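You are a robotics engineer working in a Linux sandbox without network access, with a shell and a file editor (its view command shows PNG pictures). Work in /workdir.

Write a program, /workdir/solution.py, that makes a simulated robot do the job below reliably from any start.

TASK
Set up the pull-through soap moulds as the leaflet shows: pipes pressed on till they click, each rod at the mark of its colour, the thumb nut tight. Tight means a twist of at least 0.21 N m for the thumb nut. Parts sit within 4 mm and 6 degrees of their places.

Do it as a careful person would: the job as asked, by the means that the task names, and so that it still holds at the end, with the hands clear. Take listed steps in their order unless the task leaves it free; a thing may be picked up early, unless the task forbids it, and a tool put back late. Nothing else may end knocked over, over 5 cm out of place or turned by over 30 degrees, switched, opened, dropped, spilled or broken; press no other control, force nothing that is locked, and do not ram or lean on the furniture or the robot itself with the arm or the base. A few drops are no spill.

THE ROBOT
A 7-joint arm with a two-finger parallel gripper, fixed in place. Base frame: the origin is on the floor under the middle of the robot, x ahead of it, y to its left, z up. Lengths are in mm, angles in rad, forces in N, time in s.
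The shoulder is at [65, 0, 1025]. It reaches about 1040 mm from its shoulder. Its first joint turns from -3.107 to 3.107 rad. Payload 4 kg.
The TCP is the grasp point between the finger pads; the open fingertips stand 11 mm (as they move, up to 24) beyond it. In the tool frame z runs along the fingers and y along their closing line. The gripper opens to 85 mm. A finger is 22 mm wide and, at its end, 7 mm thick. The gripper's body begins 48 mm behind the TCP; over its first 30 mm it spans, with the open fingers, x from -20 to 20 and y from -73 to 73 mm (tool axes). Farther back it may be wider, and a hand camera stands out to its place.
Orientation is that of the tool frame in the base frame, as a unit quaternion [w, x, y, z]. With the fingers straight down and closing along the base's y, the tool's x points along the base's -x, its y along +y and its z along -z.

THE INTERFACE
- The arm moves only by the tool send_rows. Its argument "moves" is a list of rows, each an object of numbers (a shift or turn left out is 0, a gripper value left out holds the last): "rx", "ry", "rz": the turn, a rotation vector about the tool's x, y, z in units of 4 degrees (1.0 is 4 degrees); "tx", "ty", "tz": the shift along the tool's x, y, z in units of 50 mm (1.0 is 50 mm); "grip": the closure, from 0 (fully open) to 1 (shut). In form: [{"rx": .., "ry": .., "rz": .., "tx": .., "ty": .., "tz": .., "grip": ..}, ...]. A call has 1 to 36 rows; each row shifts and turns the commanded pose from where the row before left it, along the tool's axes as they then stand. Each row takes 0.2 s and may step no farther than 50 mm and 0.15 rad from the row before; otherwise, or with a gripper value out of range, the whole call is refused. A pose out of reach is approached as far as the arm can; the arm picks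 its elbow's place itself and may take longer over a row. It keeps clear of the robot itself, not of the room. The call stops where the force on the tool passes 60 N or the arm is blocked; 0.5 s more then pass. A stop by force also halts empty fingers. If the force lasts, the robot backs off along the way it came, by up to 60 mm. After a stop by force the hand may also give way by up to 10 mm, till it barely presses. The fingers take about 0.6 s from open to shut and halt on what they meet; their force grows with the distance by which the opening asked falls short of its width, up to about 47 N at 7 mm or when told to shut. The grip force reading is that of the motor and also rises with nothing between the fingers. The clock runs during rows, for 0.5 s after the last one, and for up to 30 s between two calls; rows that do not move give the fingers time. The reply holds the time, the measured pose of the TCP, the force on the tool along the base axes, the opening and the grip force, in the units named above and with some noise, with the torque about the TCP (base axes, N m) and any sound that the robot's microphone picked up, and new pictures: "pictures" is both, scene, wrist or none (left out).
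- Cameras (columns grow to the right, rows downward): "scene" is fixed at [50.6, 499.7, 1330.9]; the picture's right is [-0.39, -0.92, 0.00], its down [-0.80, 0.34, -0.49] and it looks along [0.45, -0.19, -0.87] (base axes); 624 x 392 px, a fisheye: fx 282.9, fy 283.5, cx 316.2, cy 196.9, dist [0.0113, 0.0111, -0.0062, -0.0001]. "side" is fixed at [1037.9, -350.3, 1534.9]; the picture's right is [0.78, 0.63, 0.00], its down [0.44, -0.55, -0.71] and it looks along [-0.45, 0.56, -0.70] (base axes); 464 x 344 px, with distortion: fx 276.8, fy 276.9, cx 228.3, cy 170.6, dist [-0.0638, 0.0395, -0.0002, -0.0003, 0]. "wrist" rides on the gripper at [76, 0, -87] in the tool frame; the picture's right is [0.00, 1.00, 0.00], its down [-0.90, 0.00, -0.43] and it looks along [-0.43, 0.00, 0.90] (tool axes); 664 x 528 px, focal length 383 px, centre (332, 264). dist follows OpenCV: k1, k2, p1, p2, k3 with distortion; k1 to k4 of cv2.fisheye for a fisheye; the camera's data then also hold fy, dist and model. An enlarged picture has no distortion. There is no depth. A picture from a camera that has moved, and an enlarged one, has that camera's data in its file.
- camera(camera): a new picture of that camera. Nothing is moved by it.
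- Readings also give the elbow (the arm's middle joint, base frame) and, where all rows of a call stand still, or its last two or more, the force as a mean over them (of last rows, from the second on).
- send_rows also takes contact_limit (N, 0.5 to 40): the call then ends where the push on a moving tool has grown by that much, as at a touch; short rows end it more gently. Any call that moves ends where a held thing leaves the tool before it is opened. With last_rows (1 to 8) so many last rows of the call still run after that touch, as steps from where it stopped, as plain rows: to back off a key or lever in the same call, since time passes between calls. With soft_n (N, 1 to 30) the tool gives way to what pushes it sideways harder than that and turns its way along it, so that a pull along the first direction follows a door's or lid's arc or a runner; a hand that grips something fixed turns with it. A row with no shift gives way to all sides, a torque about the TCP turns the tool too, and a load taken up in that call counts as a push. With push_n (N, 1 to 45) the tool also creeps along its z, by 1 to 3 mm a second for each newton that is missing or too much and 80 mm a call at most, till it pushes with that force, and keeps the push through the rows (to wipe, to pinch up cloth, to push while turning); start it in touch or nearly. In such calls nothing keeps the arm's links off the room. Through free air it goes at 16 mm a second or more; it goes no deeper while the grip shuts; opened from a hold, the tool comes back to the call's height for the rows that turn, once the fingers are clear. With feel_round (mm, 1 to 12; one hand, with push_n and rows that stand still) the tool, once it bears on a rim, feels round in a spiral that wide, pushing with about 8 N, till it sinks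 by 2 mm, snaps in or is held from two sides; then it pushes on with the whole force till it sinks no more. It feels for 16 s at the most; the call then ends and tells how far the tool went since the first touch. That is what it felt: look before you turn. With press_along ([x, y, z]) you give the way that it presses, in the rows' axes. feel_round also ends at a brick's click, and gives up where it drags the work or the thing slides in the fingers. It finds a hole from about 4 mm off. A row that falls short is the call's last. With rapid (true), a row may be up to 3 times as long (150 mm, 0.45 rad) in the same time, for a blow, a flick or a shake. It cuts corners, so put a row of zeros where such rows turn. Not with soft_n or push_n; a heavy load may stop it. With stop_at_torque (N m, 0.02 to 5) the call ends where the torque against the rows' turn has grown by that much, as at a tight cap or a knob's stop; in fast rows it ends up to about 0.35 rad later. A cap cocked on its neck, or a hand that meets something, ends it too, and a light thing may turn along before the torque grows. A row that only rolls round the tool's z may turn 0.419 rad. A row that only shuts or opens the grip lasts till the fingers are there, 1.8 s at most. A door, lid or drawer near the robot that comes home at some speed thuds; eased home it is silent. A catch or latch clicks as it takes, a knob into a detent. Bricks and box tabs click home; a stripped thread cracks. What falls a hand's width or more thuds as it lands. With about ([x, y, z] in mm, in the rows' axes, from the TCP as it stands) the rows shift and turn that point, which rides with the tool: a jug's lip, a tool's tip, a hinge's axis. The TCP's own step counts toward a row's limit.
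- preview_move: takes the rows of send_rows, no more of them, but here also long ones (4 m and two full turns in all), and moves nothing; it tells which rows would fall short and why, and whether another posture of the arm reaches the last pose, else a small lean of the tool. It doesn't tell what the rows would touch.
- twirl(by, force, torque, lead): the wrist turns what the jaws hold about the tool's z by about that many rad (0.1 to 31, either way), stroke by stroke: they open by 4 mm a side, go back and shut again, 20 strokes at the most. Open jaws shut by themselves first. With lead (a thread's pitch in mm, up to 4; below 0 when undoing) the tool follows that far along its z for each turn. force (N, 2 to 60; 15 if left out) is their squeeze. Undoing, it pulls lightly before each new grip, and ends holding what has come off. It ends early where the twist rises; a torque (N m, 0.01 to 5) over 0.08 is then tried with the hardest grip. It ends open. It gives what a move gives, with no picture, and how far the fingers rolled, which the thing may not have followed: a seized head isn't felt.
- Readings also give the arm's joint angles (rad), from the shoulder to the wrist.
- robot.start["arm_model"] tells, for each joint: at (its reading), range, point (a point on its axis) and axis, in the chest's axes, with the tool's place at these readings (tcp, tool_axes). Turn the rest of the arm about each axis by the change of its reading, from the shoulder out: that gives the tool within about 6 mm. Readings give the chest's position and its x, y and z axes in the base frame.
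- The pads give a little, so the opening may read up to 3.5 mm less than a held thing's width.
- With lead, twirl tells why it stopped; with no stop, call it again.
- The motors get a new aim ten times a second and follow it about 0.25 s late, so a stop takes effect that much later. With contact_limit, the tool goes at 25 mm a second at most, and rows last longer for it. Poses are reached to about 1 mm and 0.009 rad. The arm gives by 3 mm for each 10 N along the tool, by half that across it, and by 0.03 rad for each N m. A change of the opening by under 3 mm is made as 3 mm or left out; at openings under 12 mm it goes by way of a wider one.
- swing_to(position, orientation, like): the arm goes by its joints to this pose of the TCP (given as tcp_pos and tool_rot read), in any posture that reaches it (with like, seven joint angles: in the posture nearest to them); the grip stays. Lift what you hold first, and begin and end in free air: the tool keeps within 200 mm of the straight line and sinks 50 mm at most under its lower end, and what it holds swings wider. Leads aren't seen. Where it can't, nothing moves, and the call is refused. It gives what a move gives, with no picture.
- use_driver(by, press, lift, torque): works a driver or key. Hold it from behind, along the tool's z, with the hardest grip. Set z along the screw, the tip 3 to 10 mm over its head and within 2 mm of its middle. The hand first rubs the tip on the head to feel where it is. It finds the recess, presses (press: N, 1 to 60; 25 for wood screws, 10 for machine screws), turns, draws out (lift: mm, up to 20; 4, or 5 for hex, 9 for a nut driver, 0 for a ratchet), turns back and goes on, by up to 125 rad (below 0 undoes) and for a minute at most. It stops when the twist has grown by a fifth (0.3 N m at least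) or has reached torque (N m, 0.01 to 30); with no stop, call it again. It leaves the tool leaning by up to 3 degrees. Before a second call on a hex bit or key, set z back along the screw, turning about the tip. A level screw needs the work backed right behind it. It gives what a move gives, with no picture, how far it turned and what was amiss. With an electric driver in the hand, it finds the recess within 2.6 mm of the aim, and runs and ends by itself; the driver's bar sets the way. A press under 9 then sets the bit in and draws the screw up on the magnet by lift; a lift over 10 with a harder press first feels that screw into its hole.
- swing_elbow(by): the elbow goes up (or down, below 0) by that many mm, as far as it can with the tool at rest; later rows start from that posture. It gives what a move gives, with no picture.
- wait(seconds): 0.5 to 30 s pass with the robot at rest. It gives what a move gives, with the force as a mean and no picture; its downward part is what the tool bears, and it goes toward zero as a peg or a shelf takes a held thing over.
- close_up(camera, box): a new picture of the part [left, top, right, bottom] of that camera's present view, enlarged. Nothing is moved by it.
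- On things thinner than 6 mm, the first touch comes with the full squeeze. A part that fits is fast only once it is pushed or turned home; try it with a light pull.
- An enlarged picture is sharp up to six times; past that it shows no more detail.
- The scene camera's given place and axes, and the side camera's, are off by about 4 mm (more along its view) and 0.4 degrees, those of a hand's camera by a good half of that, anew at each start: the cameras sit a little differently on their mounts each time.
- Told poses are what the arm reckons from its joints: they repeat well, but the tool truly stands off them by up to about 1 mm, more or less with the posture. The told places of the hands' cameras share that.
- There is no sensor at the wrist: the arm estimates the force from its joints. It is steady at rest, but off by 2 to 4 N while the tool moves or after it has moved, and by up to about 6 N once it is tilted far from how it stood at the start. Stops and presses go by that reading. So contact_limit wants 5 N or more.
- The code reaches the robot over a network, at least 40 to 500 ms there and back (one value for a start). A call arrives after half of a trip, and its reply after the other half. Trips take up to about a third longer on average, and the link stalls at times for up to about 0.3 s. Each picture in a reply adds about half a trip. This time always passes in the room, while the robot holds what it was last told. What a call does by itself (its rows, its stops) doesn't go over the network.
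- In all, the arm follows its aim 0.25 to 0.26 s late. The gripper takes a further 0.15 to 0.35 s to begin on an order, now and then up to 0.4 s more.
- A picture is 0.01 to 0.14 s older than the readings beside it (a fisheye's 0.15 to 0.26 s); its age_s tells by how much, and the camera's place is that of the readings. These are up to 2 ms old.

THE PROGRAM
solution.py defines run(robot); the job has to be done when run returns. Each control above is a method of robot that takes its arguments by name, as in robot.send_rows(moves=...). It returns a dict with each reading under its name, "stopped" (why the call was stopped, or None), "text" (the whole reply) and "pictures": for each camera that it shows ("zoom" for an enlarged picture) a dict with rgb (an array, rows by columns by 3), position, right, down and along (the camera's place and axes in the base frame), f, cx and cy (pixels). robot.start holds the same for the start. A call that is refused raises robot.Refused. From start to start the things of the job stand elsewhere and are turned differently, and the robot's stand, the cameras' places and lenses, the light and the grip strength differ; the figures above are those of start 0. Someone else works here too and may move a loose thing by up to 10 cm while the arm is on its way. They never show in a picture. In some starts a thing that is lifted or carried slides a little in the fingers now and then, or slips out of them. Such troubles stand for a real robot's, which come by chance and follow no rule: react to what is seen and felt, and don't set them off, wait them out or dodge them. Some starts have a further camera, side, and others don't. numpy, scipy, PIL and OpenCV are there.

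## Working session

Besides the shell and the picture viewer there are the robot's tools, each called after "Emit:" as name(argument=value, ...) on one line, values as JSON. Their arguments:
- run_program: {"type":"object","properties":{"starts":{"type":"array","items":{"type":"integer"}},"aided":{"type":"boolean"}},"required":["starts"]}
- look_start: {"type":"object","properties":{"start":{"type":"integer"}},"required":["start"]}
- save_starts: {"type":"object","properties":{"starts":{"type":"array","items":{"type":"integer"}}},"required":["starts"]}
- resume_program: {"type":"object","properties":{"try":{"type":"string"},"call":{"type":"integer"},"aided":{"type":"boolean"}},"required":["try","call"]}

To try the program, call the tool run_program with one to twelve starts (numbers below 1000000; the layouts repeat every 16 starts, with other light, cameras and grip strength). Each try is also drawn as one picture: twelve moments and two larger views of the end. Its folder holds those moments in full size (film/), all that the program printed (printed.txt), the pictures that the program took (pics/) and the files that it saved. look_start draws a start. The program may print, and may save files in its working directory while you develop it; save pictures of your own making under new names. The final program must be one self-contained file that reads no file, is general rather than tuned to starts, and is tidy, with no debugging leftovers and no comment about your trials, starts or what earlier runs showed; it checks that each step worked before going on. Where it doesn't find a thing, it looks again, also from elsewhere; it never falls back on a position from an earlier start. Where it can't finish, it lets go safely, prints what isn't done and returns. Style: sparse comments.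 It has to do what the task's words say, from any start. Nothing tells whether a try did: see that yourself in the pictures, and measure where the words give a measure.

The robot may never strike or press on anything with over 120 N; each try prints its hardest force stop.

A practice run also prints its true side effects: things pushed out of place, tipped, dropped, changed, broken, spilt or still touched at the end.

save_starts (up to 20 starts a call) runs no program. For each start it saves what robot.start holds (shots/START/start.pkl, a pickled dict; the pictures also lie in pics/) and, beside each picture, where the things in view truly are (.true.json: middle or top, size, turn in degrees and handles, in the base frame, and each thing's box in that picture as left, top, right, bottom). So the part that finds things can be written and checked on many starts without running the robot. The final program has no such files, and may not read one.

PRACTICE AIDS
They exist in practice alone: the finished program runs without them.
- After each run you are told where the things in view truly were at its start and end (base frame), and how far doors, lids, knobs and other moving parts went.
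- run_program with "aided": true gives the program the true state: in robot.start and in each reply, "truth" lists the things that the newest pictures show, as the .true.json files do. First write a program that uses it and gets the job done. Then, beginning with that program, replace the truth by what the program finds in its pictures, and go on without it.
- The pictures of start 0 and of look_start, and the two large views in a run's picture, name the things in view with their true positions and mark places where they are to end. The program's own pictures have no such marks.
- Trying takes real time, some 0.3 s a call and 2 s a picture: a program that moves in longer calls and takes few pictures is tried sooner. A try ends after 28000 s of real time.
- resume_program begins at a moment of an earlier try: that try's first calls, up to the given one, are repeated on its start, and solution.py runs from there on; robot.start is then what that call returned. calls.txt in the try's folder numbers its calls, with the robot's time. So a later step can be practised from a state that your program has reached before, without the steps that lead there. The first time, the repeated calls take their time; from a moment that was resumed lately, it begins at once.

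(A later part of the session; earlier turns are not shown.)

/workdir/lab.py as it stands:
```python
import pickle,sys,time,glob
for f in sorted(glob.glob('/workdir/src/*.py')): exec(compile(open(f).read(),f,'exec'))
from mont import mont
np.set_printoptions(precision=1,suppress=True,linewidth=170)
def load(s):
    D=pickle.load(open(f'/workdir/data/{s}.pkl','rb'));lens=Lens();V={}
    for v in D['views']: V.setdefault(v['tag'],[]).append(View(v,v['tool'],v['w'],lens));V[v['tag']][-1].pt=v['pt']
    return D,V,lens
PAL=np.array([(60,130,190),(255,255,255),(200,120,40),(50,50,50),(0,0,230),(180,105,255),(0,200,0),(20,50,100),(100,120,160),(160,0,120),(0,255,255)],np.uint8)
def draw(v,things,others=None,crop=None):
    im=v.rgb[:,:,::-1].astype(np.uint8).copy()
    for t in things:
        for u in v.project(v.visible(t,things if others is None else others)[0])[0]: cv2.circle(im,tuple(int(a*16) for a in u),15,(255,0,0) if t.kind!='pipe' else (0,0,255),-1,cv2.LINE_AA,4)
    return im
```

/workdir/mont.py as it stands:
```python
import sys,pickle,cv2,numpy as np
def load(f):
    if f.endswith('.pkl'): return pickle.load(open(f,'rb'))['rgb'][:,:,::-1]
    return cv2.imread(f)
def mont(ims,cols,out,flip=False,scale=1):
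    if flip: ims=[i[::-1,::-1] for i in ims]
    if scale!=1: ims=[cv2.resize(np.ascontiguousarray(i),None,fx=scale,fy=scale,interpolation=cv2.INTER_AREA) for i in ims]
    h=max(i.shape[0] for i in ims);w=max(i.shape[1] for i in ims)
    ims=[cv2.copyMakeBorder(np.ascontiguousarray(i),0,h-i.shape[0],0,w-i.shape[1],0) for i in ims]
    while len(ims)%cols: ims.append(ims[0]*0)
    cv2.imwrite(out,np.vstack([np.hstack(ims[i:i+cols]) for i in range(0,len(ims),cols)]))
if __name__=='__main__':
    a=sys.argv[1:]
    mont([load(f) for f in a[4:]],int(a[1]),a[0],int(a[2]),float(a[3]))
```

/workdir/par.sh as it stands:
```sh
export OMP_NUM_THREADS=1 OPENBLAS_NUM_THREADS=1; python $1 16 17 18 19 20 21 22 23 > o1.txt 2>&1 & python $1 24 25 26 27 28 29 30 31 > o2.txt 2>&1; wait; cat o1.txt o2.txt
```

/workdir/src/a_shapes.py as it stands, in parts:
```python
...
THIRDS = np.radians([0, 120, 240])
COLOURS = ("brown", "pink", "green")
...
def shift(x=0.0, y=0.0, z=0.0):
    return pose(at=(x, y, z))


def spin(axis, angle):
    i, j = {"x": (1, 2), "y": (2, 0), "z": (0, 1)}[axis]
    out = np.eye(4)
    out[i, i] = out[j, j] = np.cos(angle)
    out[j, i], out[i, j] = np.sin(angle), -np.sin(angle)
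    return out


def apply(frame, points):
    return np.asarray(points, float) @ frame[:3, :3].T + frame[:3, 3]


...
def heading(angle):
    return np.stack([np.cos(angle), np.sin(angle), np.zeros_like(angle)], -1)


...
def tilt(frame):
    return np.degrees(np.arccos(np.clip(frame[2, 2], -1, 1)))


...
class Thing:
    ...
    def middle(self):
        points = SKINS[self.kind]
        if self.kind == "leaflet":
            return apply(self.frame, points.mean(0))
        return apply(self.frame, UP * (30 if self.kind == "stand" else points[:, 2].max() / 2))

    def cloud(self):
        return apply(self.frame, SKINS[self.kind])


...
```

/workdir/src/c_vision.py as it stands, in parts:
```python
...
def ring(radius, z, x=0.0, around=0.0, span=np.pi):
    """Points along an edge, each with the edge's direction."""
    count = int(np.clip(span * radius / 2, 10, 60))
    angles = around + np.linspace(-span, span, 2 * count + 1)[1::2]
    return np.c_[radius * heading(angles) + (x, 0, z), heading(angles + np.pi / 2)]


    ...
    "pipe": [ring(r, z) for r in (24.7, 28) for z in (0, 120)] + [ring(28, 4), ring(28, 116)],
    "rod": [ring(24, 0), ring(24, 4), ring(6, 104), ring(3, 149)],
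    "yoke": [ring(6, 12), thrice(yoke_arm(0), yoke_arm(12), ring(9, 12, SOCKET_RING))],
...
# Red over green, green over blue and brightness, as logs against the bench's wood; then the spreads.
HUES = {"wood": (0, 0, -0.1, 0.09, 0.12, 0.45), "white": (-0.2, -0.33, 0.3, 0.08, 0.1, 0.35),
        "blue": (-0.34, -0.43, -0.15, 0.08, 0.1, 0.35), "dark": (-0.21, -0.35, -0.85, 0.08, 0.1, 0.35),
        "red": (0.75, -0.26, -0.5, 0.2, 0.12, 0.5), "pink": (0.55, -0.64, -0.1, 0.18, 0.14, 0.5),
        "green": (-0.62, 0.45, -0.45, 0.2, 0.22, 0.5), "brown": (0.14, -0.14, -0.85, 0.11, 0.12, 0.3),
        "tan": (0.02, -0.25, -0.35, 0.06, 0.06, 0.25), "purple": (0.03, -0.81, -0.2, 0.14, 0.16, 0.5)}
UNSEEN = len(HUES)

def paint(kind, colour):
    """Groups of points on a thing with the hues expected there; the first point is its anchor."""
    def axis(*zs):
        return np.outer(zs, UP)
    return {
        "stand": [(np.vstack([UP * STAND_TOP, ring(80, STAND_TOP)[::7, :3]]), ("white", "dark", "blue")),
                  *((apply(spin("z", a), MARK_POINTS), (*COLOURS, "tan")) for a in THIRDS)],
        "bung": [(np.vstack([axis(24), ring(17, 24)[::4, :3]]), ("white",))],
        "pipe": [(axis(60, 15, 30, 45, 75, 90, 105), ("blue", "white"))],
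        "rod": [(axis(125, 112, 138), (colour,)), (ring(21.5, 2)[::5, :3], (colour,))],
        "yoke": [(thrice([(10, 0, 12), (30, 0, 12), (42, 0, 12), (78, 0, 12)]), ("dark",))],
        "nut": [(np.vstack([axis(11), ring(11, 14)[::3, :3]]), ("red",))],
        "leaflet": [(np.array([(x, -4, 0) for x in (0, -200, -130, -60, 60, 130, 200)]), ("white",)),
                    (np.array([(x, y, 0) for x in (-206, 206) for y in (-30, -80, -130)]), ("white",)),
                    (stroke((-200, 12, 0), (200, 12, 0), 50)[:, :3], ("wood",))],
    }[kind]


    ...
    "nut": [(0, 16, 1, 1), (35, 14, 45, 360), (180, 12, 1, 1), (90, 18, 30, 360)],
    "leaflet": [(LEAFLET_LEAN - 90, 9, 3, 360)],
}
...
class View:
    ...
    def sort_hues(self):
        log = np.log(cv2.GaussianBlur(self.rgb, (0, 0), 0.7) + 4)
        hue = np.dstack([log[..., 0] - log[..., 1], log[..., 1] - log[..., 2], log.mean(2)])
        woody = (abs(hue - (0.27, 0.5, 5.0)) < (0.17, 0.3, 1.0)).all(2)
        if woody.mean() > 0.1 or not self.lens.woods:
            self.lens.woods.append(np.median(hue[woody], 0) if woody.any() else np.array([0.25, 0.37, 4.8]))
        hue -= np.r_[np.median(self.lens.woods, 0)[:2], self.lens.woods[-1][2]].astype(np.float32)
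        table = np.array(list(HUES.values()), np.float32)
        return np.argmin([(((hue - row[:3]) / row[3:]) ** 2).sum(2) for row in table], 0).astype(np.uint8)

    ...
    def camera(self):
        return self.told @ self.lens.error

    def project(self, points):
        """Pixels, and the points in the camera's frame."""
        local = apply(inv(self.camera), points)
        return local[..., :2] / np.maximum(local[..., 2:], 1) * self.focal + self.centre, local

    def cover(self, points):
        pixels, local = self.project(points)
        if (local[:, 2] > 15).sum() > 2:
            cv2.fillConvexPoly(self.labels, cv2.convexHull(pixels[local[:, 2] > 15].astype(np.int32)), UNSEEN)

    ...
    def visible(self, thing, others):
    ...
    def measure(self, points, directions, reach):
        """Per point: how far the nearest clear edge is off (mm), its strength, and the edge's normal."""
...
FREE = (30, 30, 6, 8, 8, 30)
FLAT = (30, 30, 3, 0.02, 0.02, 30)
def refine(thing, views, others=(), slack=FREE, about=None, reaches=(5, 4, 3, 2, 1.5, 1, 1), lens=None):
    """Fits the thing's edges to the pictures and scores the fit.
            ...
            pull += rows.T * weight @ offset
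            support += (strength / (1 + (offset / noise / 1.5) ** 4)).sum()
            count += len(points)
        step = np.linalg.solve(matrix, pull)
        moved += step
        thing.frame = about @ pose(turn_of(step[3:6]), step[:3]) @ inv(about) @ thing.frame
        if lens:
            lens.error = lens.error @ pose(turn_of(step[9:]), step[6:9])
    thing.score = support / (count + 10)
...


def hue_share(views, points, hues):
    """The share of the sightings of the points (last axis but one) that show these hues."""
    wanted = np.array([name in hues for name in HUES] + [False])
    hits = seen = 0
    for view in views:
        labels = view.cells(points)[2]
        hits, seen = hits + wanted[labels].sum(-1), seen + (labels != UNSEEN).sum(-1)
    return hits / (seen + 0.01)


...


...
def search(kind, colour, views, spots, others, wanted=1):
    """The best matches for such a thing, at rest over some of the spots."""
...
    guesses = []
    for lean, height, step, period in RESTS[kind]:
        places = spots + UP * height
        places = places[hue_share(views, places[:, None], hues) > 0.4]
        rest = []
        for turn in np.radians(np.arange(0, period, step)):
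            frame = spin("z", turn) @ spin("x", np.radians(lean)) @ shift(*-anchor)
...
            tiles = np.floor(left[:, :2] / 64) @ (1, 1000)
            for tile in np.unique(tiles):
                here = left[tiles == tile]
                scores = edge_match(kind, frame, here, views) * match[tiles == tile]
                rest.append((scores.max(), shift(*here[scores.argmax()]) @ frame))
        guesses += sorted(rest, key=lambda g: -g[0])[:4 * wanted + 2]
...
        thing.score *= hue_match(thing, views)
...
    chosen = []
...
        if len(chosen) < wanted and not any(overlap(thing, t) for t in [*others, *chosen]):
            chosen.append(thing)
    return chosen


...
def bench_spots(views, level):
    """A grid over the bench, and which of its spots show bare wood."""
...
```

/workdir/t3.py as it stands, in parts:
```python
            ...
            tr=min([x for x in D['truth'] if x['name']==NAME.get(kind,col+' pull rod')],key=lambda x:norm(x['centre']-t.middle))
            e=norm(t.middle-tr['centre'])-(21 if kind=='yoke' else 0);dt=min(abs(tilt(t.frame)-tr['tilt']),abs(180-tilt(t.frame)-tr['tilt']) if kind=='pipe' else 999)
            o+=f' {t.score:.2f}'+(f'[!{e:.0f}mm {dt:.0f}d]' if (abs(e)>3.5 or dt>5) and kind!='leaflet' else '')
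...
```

```bash
cd /workdir && python - <<'E'
s=open('src/c_vision.py').read()
s=s.replace('''    thing.score = support / (count + 10)
    return thing.score
''','''    thing.score = support / (count + 10)
    return support, count
''')
s=s.replace('''    found = [Thing(kind, frame, colour) for _, frame in guesses]
    for thing in found:
        refine(thing, views, others, FLAT if kind == "stand" else FREE)
        thing.score *= hue_match(kind, colour, thing.frame, views)[0]
    chosen = []
    for thing in sorted(found, key=lambda t: -t.score):
''','''    evidence = {}
    for _, frame in guesses:
        thing = Thing(kind, frame, colour)
        _, count = refine(thing, views, others, FLAT if kind == "stand" else FREE)
        thing.score *= hue_match(kind, colour, thing.frame, views)[0]
        evidence[thing] = (thing.score - 0.3) * count
    chosen = []
    for thing in sorted(evidence, key=evidence.get, reverse=True):
''')
s=s.replace('''            frame = spin("z", turn) @ spin("x", np.radians(lean)) @ shift(*-anchor)
            match = hue_match(kind, colour, frame, views, places)
            left, match = places[match > 0.55], match[match > 0.55]
''','''            frame = spin("z", turn) @ spin("x", np.radians(lean)) @ shift(*-anchor)
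            left, match = places, np.ones(len(places))
            for points, hues_there in groups:
                match = match * hue_share(views, apply(frame, points) + left[:, None], hues_there) ** (1 / len(groups))
                left, match = left[match > 0.6], match[match > 0.6]
''')
s=s.replace('''    (anchor, *_), hues = paint(kind, colour)[0]
''','''    groups = paint(kind, colour)
    (anchor, *_), hues = groups[0]
''')
s=s.replace('''def hue_match(kind, colour, frame, views, shifts=np.zeros((1, 3))):
    return np.mean([hue_share(views, apply(frame, points) + shifts[:, None], hues)
                    for points, hues in paint(kind, colour)], 0)
''','''def hue_match(thing, views):
    return np.mean([hue_share(views, apply(thing.frame, points), hues)
                    for points, hues in paint(thing.kind, thing.colour)])
''')
s=s.replace("hue_match(kind, colour, thing.frame, views)[0]","hue_match(thing, views)")
s=s.replace('''"leaflet": [(LEAFLET_LEAN - 90, 4, 2, 360)]''','''"leaflet": [(LEAFLET_LEAN - 90, 9, 3, 360)]''')
open('src/c_vision.py','w').write(s)
s=open('t3.py').read()
s=s.replace("t1=time.time();F=search(kind,col,S,spots,things,n+1)","t1=time.time();F=search(kind,col,S,spots if kind!='leaflet' else spots[cv2.dilate(bare.astype(np.uint8),np.ones((5,1)))[:,0]>0][::2],things,n+1)")
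s=s.replace("-(23 if kind=='yoke' else 0)","-(21 if kind=='yoke' else 0)")
open('t3.py','w').write(s)
E
sed -i 's/^LEAFLET_LEAN = .*/LEAFLET_LEAN = 30.0/' src/a_shapes.py
sed -i 's/spots\[cv2.dilate(bare.astype(np.uint8),np.ones((5,1)))\[:,0\]>0\]\[::2\]/spots[::3]/' t3.py
sh par.sh t3.py
```

```text
16 leaflet(4s) 0.92 30.4 [-14.  -16.    3.8] z749/0.62 yoke(2s) 0.75/0.46 bung(6s) 0.77 0.77 0.75/0.33 prod(0s) 0.67[!5mm 0d] grod(0s) 0.86/0.06 brod(1s) 0.62[!4mm 0d]/0.40 nut(2s) 0.66 pipe(12s) 0.78 0.67 0.50/0.45
17 leaflet(6s) 0.95 29.6 [-21.3  -1.6   1.4] z746/0.53 yoke(2s) 0.85/0.31 bung(6s) 0.75 0.73 0.68/0.32 prod(0s) 0.88 grod(3s) 0.74 brod(0s) MISSING nut(1s) 0.82 pipe(12s) 0.80 0.76 0.56/0.31
18 leaflet(5s) 0.59 31.4 [-15.   -0.    1.3] z748/0.55 yoke(2s) 0.77/0.32 bung(6s) 0.75 0.73 0.71/0.38 prod(1s) 0.61 grod(1s) 0.78 brod(0s) MISSING nut(1s) 0.81 pipe(11s) 0.72 0.70 0.58/0.53
19 leaflet(3s) 0.93 30.0 [-15.7 -14.5   1.9] z747/0.77 yoke(2s) 0.74/0.35 bung(5s) 0.79 0.66 0.73/0.21 prod(0s) 0.76 grod(0s) 0.79 brod(0s) MISSING nut(2s) 0.78 pipe(10s) 0.67 0.60 0.54/0.37
20 leaflet(7s) 0.57 28.4 [-20.4   1.4   2.3] z745/0.53 yoke(2s) 0.82/0.38 bung(6s) 0.78 0.71 0.81/0.39 prod(1s) 0.88 grod(3s) 0.70 brod(0s) MISSING nut(2s) 0.86 pipe(12s) 0.65 0.82 0.54[!4mm 1d]/0.35
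21 leaflet(3s) 0.90 27.5 [-11.5 -22.5   2.9] z745/0.90 yoke(2s) 0.80/0.41 bung(5s) 0.71 0.77 0.74/0.36 prod(0s) 0.83[!4mm 0d] grod(2s) 0.62 brod(1s) 0.61/0.20 nut(2s) 0.83/0.25 pipe(9s) 0.79 0.64 0.58[!8mm 0d]/0.28
22 leaflet(3s) 0.93 28.8 [-15.5 -17.    1.9] z746/0.74 yoke(2s) 0.79/0.38 bung(6s) 0.79 0.67 0.76/0.42 prod(1s) 0.86 grod(2s) 0.83/0.27 brod(1s) 0.59 nut(2s) 0.83 pipe(10s) 0.60 0.59 0.57/0.32
23 leaflet(4s) 0.94 30.1 [-20.8   5.7   1.7] z747/0.67 yoke(2s) 0.81/0.45 bung(6s) 0.74 0.75 0.69/0.34 prod(1s) 0.82 grod(1s) 0.83 brod(1s) 0.68/0.44 nut(3s) 0.79 pipe(12s) 0.78 0.66 0.46[!7mm 1d]/0.41
24 leaflet(7s) 0.94 30.2 [-22.    1.5   0.1] z746/0.60 yoke(2s) 0.71/0.37 bung(7s) 0.74 0.69 0.67/0.41 prod(1s) 0.81 grod(1s) 0.80 brod(0s) MISSING nut(2s) 0.75 pipe(12s) 0.69 0.48 0.56/0.47
25 leaflet(6s) 0.92 29.5 [-21.5  -2.9   2. ] z746/0.58 yoke(2s) 0.68/0.36 bung(7s) 0.70 0.69 0.68/0.25 prod(0s) 0.81 grod(3s) 0.65/0.17 brod(1s) 0.62 nut(2s) 0.81 pipe(12s) 0.76 0.49 0.43[!4mm 1d]/0.33
26 leaflet(4s) 0.94 29.7 [-18.1 -10.7   2.7] z747/0.79 yoke(2s) 0.77/0.28 bung(6s) 0.73 0.76 0.72/0.28 prod(1s) 0.84/0.20 grod(0s) 0.85 brod(0s) 0.55 nut(2s) 0.85 pipe(11s) 0.79 0.57 0.60/0.34
27 leaflet(4s) 0.64 28.0 [ 23.9 -40.4   0.2] z743/0.60 yoke(2s) 0.77/0.25 bung(7s) 0.73 0.71 0.70/0.53 prod(2s) 0.86/0.32 grod(2s) 0.61/0.25 brod(1s) 0.51/0.22 nut(2s) 0.85 pipe(12s) 0.70 0.69 0.60[!4mm 0d]/0.40
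28 leaflet(5s) 0.90 28.2 [-16.6 -16.4   0.5] z743/0.75 yoke(2s) 0.69/0.35 bung(7s) 0.69 0.65 0.64/0.25 prod(0s) 0.78 grod(1s) 0.78 brod(0s) 0.56 nut(2s) 0.78 pipe(12s) 0.74 0.78 0.66/0.31
29 leaflet(6s) 0.88 29.7 [-21.6  -1.5   1.3] z746/0.53 yoke(2s) 0.75/0.38 bung(6s) 0.75 0.72 0.71/0.42 prod(0s) 0.85 grod(0s) 0.86 brod(0s) MISSING nut(2s) 0.83 pipe(12s) 0.74 0.72 0.64/0.50
30 leaflet(7s) 0.95 29.9 [-19.6  -4.    1.4] z746/0.60 yoke(3s) 0.83/0.37 bung(6s) 0.77 0.80 0.69/0.31 prod(1s) 0.85 grod(1s) 0.89 brod(1s) 0.70/0.37 nut(2s) 0.82 pipe(12s) 0.77 0.62 0.63/0.37
31 leaflet(6s) 0.62 31.2 [-17.8   7.4  -2.1] z745/0.66 yoke(2s) 0.82/0.42 bung(7s) 0.77 0.80 0.83/0.47 prod(1s) 0.83 grod(1s) 0.86 brod(0s) 0.57 nut(2s) 0.87 pipe(13s) 0.74 0.58 0.50[!8mm 1d]/0.31
```

```bash
cd /workdir && cat > t4.py <<'E'
from lab import *
ims=[]
for s in (17,18,24,29):
    D,V,lens=load(s);S=V['survey'];T,lens.error=pickle.load(open(f'data/found{s}.pkl','rb'));T=[Thing(*t) for t in T]
    c=np.array([x for x in D['truth'] if x['name']=='brown pull rod'][0]['centre'])
    row=[]
    for v in S[-3:]:
        u=v.project(c)[0].astype(int);u=np.clip(u,60,v.size-60);sl=np.s_[u[1]-60:u[1]+60,u[0]-60:u[0]+60]
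        row+=[v.rgb[sl][:,:,::-1].astype(np.uint8),PAL[v.labels[sl]]]
    ims+=row
mont(ims,6,'v/a.png',False,2.5)
E
python t4.py
```

```text
(no output)
```

View /workdir/v/a.png

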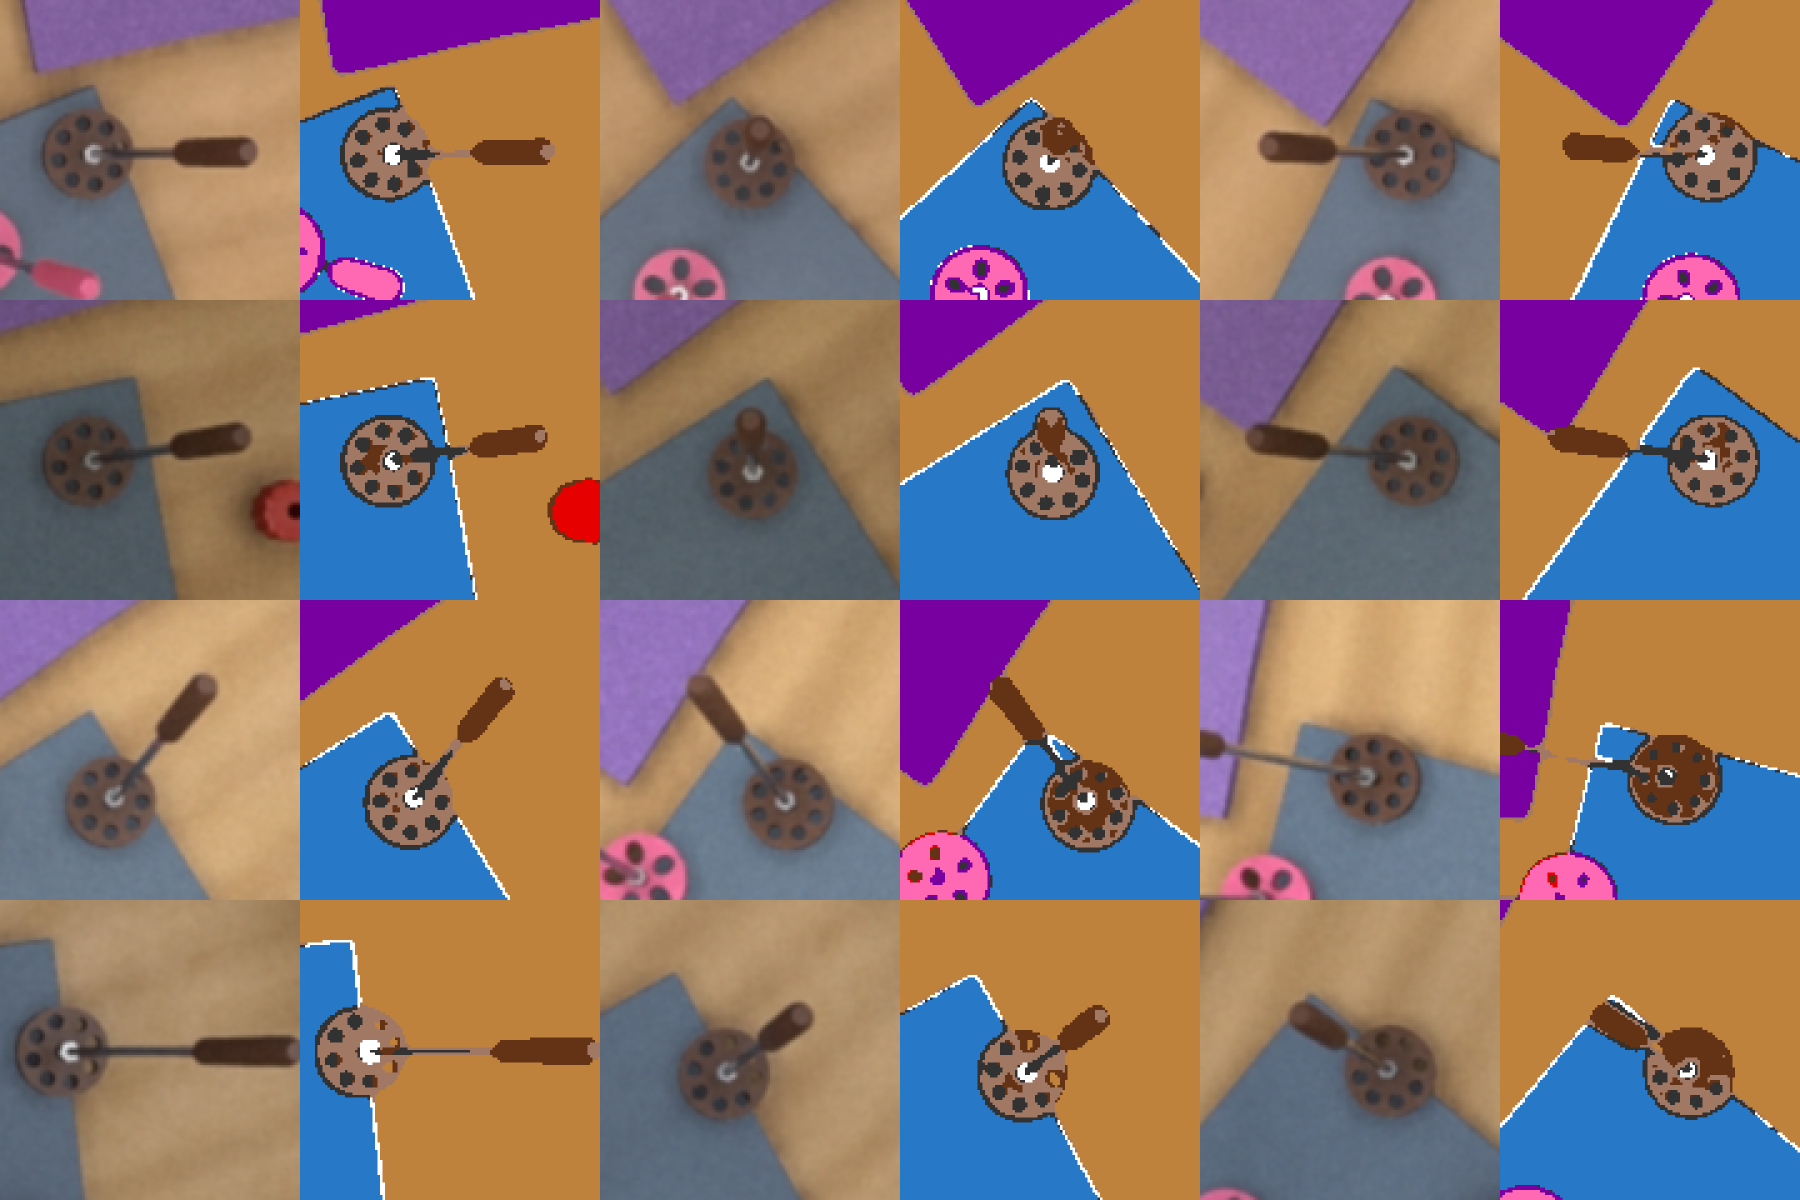

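```bash
cd /workdir && python - <<'E'
s=open('src/c_vision.py').read()
i=s.index('HUES = {');j=s.index('UNSEEN =')
s=s[:i]+'''HUES = [("wood", 0, 0, -0.1, 0.09, 0.12, 0.45), ("white", -0.2, -0.33, 0.3, 0.08, 0.1, 0.35),
        ("blue", -0.34, -0.43, -0.15, 0.08, 0.1, 0.35), ("dark", -0.21, -0.35, -0.85, 0.08, 0.1, 0.35),
        ("red", 0.75, -0.26, -0.5, 0.2, 0.12, 0.5), ("pink", 0.55, -0.64, -0.1, 0.18, 0.14, 0.5),
        ("green", -0.62, 0.45, -0.45, 0.2, 0.22, 0.5), ("brown", 0.14, -0.14, -0.85, 0.11, 0.12, 0.3),
        ("brown", 0.02, -0.25, -0.35, 0.06, 0.06, 0.25), ("purple", 0.03, -0.81, -0.2, 0.14, 0.16, 0.5)]
'''+s[j:]
s=s.replace('(*COLOURS, "tan")','COLOURS').replace("np.array(list(HUES.values()), np.float32)","np.array([row[1:] for row in HUES], np.float32)").replace("[name in hues for name in HUES]","[row[0] in hues for row in HUES]")
s=s.replace("(ring(21.5, 2)[::5, :3], (colour,))","(np.vstack([ring(r, 2)[::4, :3] for r in (9, 20.5)]), (colour,))")
open('src/c_vision.py','w').write(s)
E
sh par.sh t3.py | cut -d' ' -f1,8- | sed 's/([0-9]*s)//g; s/^\([0-9]*\).*yoke/\1 yoke/'
cat > t5.py <<'E'
from lab import *
NAME={'bung':'pipe bung','pipe':'clear pipe','yoke':'three-armed yoke','nut':'thumb nut'}
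R={}
for s in map(int,sys.argv[1:]):
    D,V,lens=load(s);T,lens.error=pickle.load(open(f'data/found{s}.pkl','rb'));T=[Thing(*t) for t in T]
    for t in T:
        if t.kind=='leaflet': continue
        vs=V['cal'] if t.kind=='stand' else [v for v in V.get(NAME.get(t.kind,t.colour+' pull rod'),[]) if norm(v.pt-t.middle)<30]
        for v in vs:
            u=Thing(t.kind,t.frame.copy(),t.colour);O=[x for x in T if x is not t]
            refine(u,[v],O,slack=(5,5,1,.5,.5,5) if 0 else FREE,reaches=(3,2,1.5,1,1))
            P,Dr=v.visible(u,O)
            if len(P)<20: continue
            off,st,ac,loc=v.measure(P,Dr,1.5)
            n=ac@(u.frame[:3,:3].T@v.camera[:3,:3]).T;p=apply(inv(u.frame),P);d=Dr@u.frame[:3,:3]
            for k in range(len(P)):
                q=p[k].copy();r=np.hypot(*q[:2])
                if t.kind in('stand','yoke') and 20<r<90.5:
                    c=58*heading(THIRDS);c=c[norm(c-q,axis=1).argmin()]
                    if t.kind=='stand' or abs(np.hypot(*(q-c)[:2])-9)<.01: q-=c;r=np.hypot(*q[:2])
                if t.kind=='yoke' and r>9.5: continue
                if t.kind=='stand' and 91.5<r<105.5: continue
                key=(t.kind,round(r,1),'tube' if abs(d[k,2])>.9 else round(q[2],1))
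                R.setdefault(key,[]).append((n[k,:2]@q[:2]/r,n[k,2],off[k],st[k],np.hypot(*q[:2])))
for k in sorted(R,key=str):
    a=np.array(R[k]);A=a[:,:2];x=np.zeros(2)
    for i in range(10):
        w=a[:,3]/(1+((a[:,2]-A@x)/.3)**2);x=np.linalg.solve(A.T*w@A+np.eye(2)*.5,A.T*w@a[:,2])
    print(k,len(a),'dr %.2f dz %.2f strength %.2f mad %.2f'%(*x,a[:,3].mean(),np.median(abs(a[:,2]-A@x))))
E
OMP_NUM_THREADS=1 python t5.py 16 17 18 19 21 22 23 24 25 26 27 28 29 30 31
```

```text
16 yoke 0.75/0.46 bung 0.77 0.77 0.75/0.33 prod 0.66[!5mm 0d] grod 0.86 brod 0.65[!4mm 0d]/0.40 nut 0.66 pipe 0.78 0.67 0.50/0.45
17 yoke 0.85/0.31 bung 0.75 0.73 0.68/0.32 prod 0.82 grod 0.74 brod 0.79/0.09 nut 0.82 pipe 0.80 0.76 0.56/0.31
18 yoke 0.77/0.32 bung 0.75 0.73 0.71/0.38 prod 0.63/0.28 grod 0.74 brod 0.76 nut 0.81 pipe 0.72 0.70 0.58/0.53
19 yoke 0.74/0.35 bung 0.79 0.66 0.73/0.21 prod 0.74 grod 0.79 brod 0.76 nut 0.78 pipe 0.67 0.60 0.54/0.37
20 yoke 0.82/0.38 bung 0.78 0.71 0.81/0.39 prod 0.85 grod 0.67 brod 0.80 nut 0.86 pipe 0.65 0.82 0.54[!4mm 1d]/0.35
21 yoke 0.80/0.41 bung 0.71 0.77 0.74/0.36 prod 0.79[!4mm 0d] grod 0.63 brod 0.62/0.34 nut 0.83/0.25 pipe 0.79 0.64 0.58[!8mm 0d]/0.28
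22 yoke 0.79/0.38 bung 0.79 0.67 0.76/0.42 prod 0.83 grod 0.83/0.23 brod 0.79/0.18 nut 0.83 pipe 0.60 0.59 0.57/0.32
23 yoke 0.81/0.45 bung 0.74 0.75 0.69/0.34 prod 0.80 grod 0.83 brod 0.68/0.30 nut 0.79 pipe 0.78 0.66 0.46[!7mm 1d]/0.41
24 yoke 0.71/0.37 bung 0.74 0.69 0.67/0.41 prod 0.80 grod 0.78/0.13 brod 0.76 nut 0.75 pipe 0.69 0.48 0.56/0.47
25 yoke 0.68/0.36 bung 0.70 0.69 0.68/0.25 prod 0.78 grod 0.64/0.19 brod 0.65/0.26 nut 0.81 pipe 0.76 0.49 0.43[!4mm 1d]/0.33
26 yoke 0.77/0.28 bung 0.73 0.76 0.72/0.28 prod 0.85/0.22 grod 0.84 brod 0.79 nut 0.85 pipe 0.79 0.57 0.60/0.34
27 yoke 0.77/0.25 bung 0.73 0.71 0.70/0.53 prod 0.76/0.33 grod 0.60/0.25 brod 0.63/0.36 nut 0.85 pipe 0.70 0.69 0.60[!4mm 0d]/0.40
28 yoke 0.69/0.35 bung 0.69 0.65 0.64/0.25 prod 0.77 grod 0.77 brod 0.68 nut 0.78 pipe 0.74 0.78 0.66/0.31
29 yoke 0.75/0.38 bung 0.75 0.72 0.71/0.42 prod 0.80 grod 0.80 brod 0.82 nut 0.83 pipe 0.74 0.72 0.64/0.50
30 yoke 0.83/0.37 bung 0.77 0.80 0.69/0.31 prod 0.80 grod 0.86 brod 0.70/0.37 nut 0.82 pipe 0.77 0.62 0.63/0.37
31 yoke 0.82/0.42 bung 0.77 0.80 0.83/0.47 prod 0.77 grod 0.85 brod 0.79 nut 0.87 pipe 0.74 0.58 0.50[!8mm 1d]/0.31
('bung', np.float64(22.0), np.float64(30.0)) 1530 dr 0.11 dz 0.19 strength 0.96 mad 0.04
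('bung', np.float64(24.7), np.float64(27.0)) 855 dr 0.05 dz -0.23 strength 0.88 mad 0.17
('bung', np.float64(28.0), 'tube') 370 dr -0.05 dz 0.00 strength 1.00 mad 0.03
('bung', np.float64(28.0), np.float64(1.0)) 855 dr 0.01 dz 0.10 strength 0.98 mad 0.04
('bung', np.float64(28.0), np.float64(18.0)) 1884 dr -0.05 dz -0.17 strength 0.99 mad 0.04
('nut', np.float64(16.0), np.float64(20.0)) 375 dr -0.05 dz -0.20 strength 0.97 mad 0.30
('nut', np.float64(16.0), np.float64(7.0)) 196 dr 0.08 dz 0.52 strength 0.95 mad 0.23
('nut', np.float64(16.2), 'tube') 104 dr -0.02 dz 0.00 strength 0.97 mad 0.24
('nut', np.float64(4.4), np.float64(20.0)) 150 dr 0.11 dz 0.07 strength 0.99 mad 0.11
('nut', np.float64(9.0), np.float64(0.0)) 1 dr 0.00 dz -0.00 strength 0.98 mad 0.00
('pipe', np.float64(24.7), np.float64(0.0)) 209 dr 0.72 dz -0.20 strength 0.91 mad 0.23
('pipe', np.float64(24.7), np.float64(120.0)) 1117 dr 0.03 dz 0.15 strength 0.92 mad 0.11
('pipe', np.float64(27.6), 'tube') 3256 dr 0.08 dz -0.00 strength 0.76 mad 0.23
('pipe', np.float64(28.0), np.float64(-0.0)) 1040 dr -0.05 dz -0.02 strength 0.91 mad 0.13
('pipe', np.float64(28.0), np.float64(116.0)) 1051 dr -0.04 dz -0.04 strength 0.94 mad 0.11
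('pipe', np.float64(28.0), np.float64(120.0)) 1557 dr -0.06 dz -0.02 strength 0.94 mad 0.10
('pipe', np.float64(28.0), np.float64(4.0)) 961 dr 0.01 dz 0.06 strength 0.89 mad 0.12
('rod', np.float64(2.5), 'tube') 2486 dr -0.08 dz 0.00 strength 0.92 mad 0.11
('rod', np.float64(24.0), np.float64(0.0)) 1054 dr -0.05 dz 0.15 strength 0.93 mad 0.26
('rod', np.float64(24.0), np.float64(4.0)) 1541 dr 0.00 dz -0.13 strength 0.94 mad 0.07
('rod', np.float64(3.0), np.float64(149.0)) 424 dr 0.50 dz 0.15 strength 0.93 mad 0.11
('rod', np.float64(6.0), 'tube') 1144 dr -0.03 dz 0.00 strength 0.98 mad 0.05
('rod', np.float64(6.0), np.float64(104.0)) 307 dr -0.02 dz -0.06 strength 0.94 mad 0.08
('stand', np.float64(106.0), np.float64(-0.0)) 1233 dr 0.20 dz 0.05 strength 0.65 mad 0.30
('stand', np.float64(106.0), np.float64(24.0)) 5173 dr 0.06 dz -0.43 strength 0.99 mad 0.11
('stand', np.float64(28.5), np.float64(22.0)) 5538 dr 0.02 dz 0.76 strength 0.99 mad 0.32
('stand', np.float64(3.0), np.float64(183.0)) 880 dr -0.04 dz -0.50 strength 0.94 mad 0.07
('stand', np.float64(30.5), np.float64(24.0)) 6024 dr -0.22 dz 0.09 strength 0.97 mad 0.19
('stand', np.float64(4.0), 'tube') 1168 dr -0.04 dz -0.00 strength 0.95 mad 0.09
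('stand', np.float64(8.0), 'tube') 5548 dr -0.06 dz 0.00 strength 0.98 mad 0.05
('stand', np.float64(8.0), np.float64(155.0)) 921 dr -0.01 dz 0.27 strength 0.94 mad 0.06
('stand', np.float64(91.0), np.float64(24.0)) 3593 dr -0.06 dz 0.10 strength 0.99 mad 0.07
('yoke', np.float64(6.0), np.float64(12.0)) 150 dr 0.09 dz -0.15 strength 0.98 mad 0.06
('yoke', np.float64(9.0), np.float64(12.0)) 630 dr -0.01 dz -0.15 strength 0.97 mad 0.07
```

```bash
cd /workdir && sed -i 's/ring(6, 104), ring(3, 149)/ring(6, 104), ring(3.5, 149)/' src/c_vision.py && cat > t6.py <<'E'
from lab import *
ims=[]
for s in (16,18,23,24):
    D,V,lens=load(s);S=V['survey'];T,lens.error=pickle.load(open(f'data/found{s}.pkl','rb'));T=[Thing(*t) for t in T if t[0]!='pipe']
    for v in S: v.cover(T[1].cloud())
    spots,bare=bench_spots(S,741.)
    F=search('pipe','',S,spots,T,4);print(s,[(round(t.score,2),t.middle.round().tolist(),round(tilt(t.frame))) for t in F])
    for v in S[:2]:
        u=v.project(F[3].middle)[0].astype(int);u=np.clip(u,150,v.size-150);sl=np.s_[u[1]-150:u[1]+150,u[0]-150:u[0]+150]
        ims.append(draw(v,F,T)[sl])
mont(ims,4,'v/a.png',False,1.5)
E
OMP_NUM_THREADS=1 python t6.py
```

```text
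16 [(np.float64(0.7), [192.0, 581.0, 810.0], 0), (np.float64(0.63), [291.0, 643.0, 778.0], 89), (np.float64(0.54), [209.0, 479.0, 772.0], 88), (np.float64(0.45), [552.0, 657.0, 774.0], 87)]
18 [(np.float64(0.72), [573.0, 331.0, 777.0], 90), (np.float64(0.7), [320.0, 409.0, 777.0], 90), (np.float64(0.58), [447.0, 426.0, 809.0], 1), (np.float64(0.47), [895.0, -76.0, 769.0], 90)]
23 [(np.float64(0.79), [627.0, 371.0, 776.0], 90), (np.float64(0.66), [496.0, 324.0, 809.0], 1), (np.float64(0.48), [446.0, 212.0, 775.0], 89), (np.float64(0.4), [492.0, -0.0, 808.0], 1)]
24 [(np.float64(0.69), [436.0, 287.0, 809.0], 0), (np.float64(0.51), [559.0, 174.0, 775.0], 91), (np.float64(0.57), [372.0, 357.0, 772.0], 88), (np.float64(0.47), [769.0, 64.0, 763.0], 87)]
```

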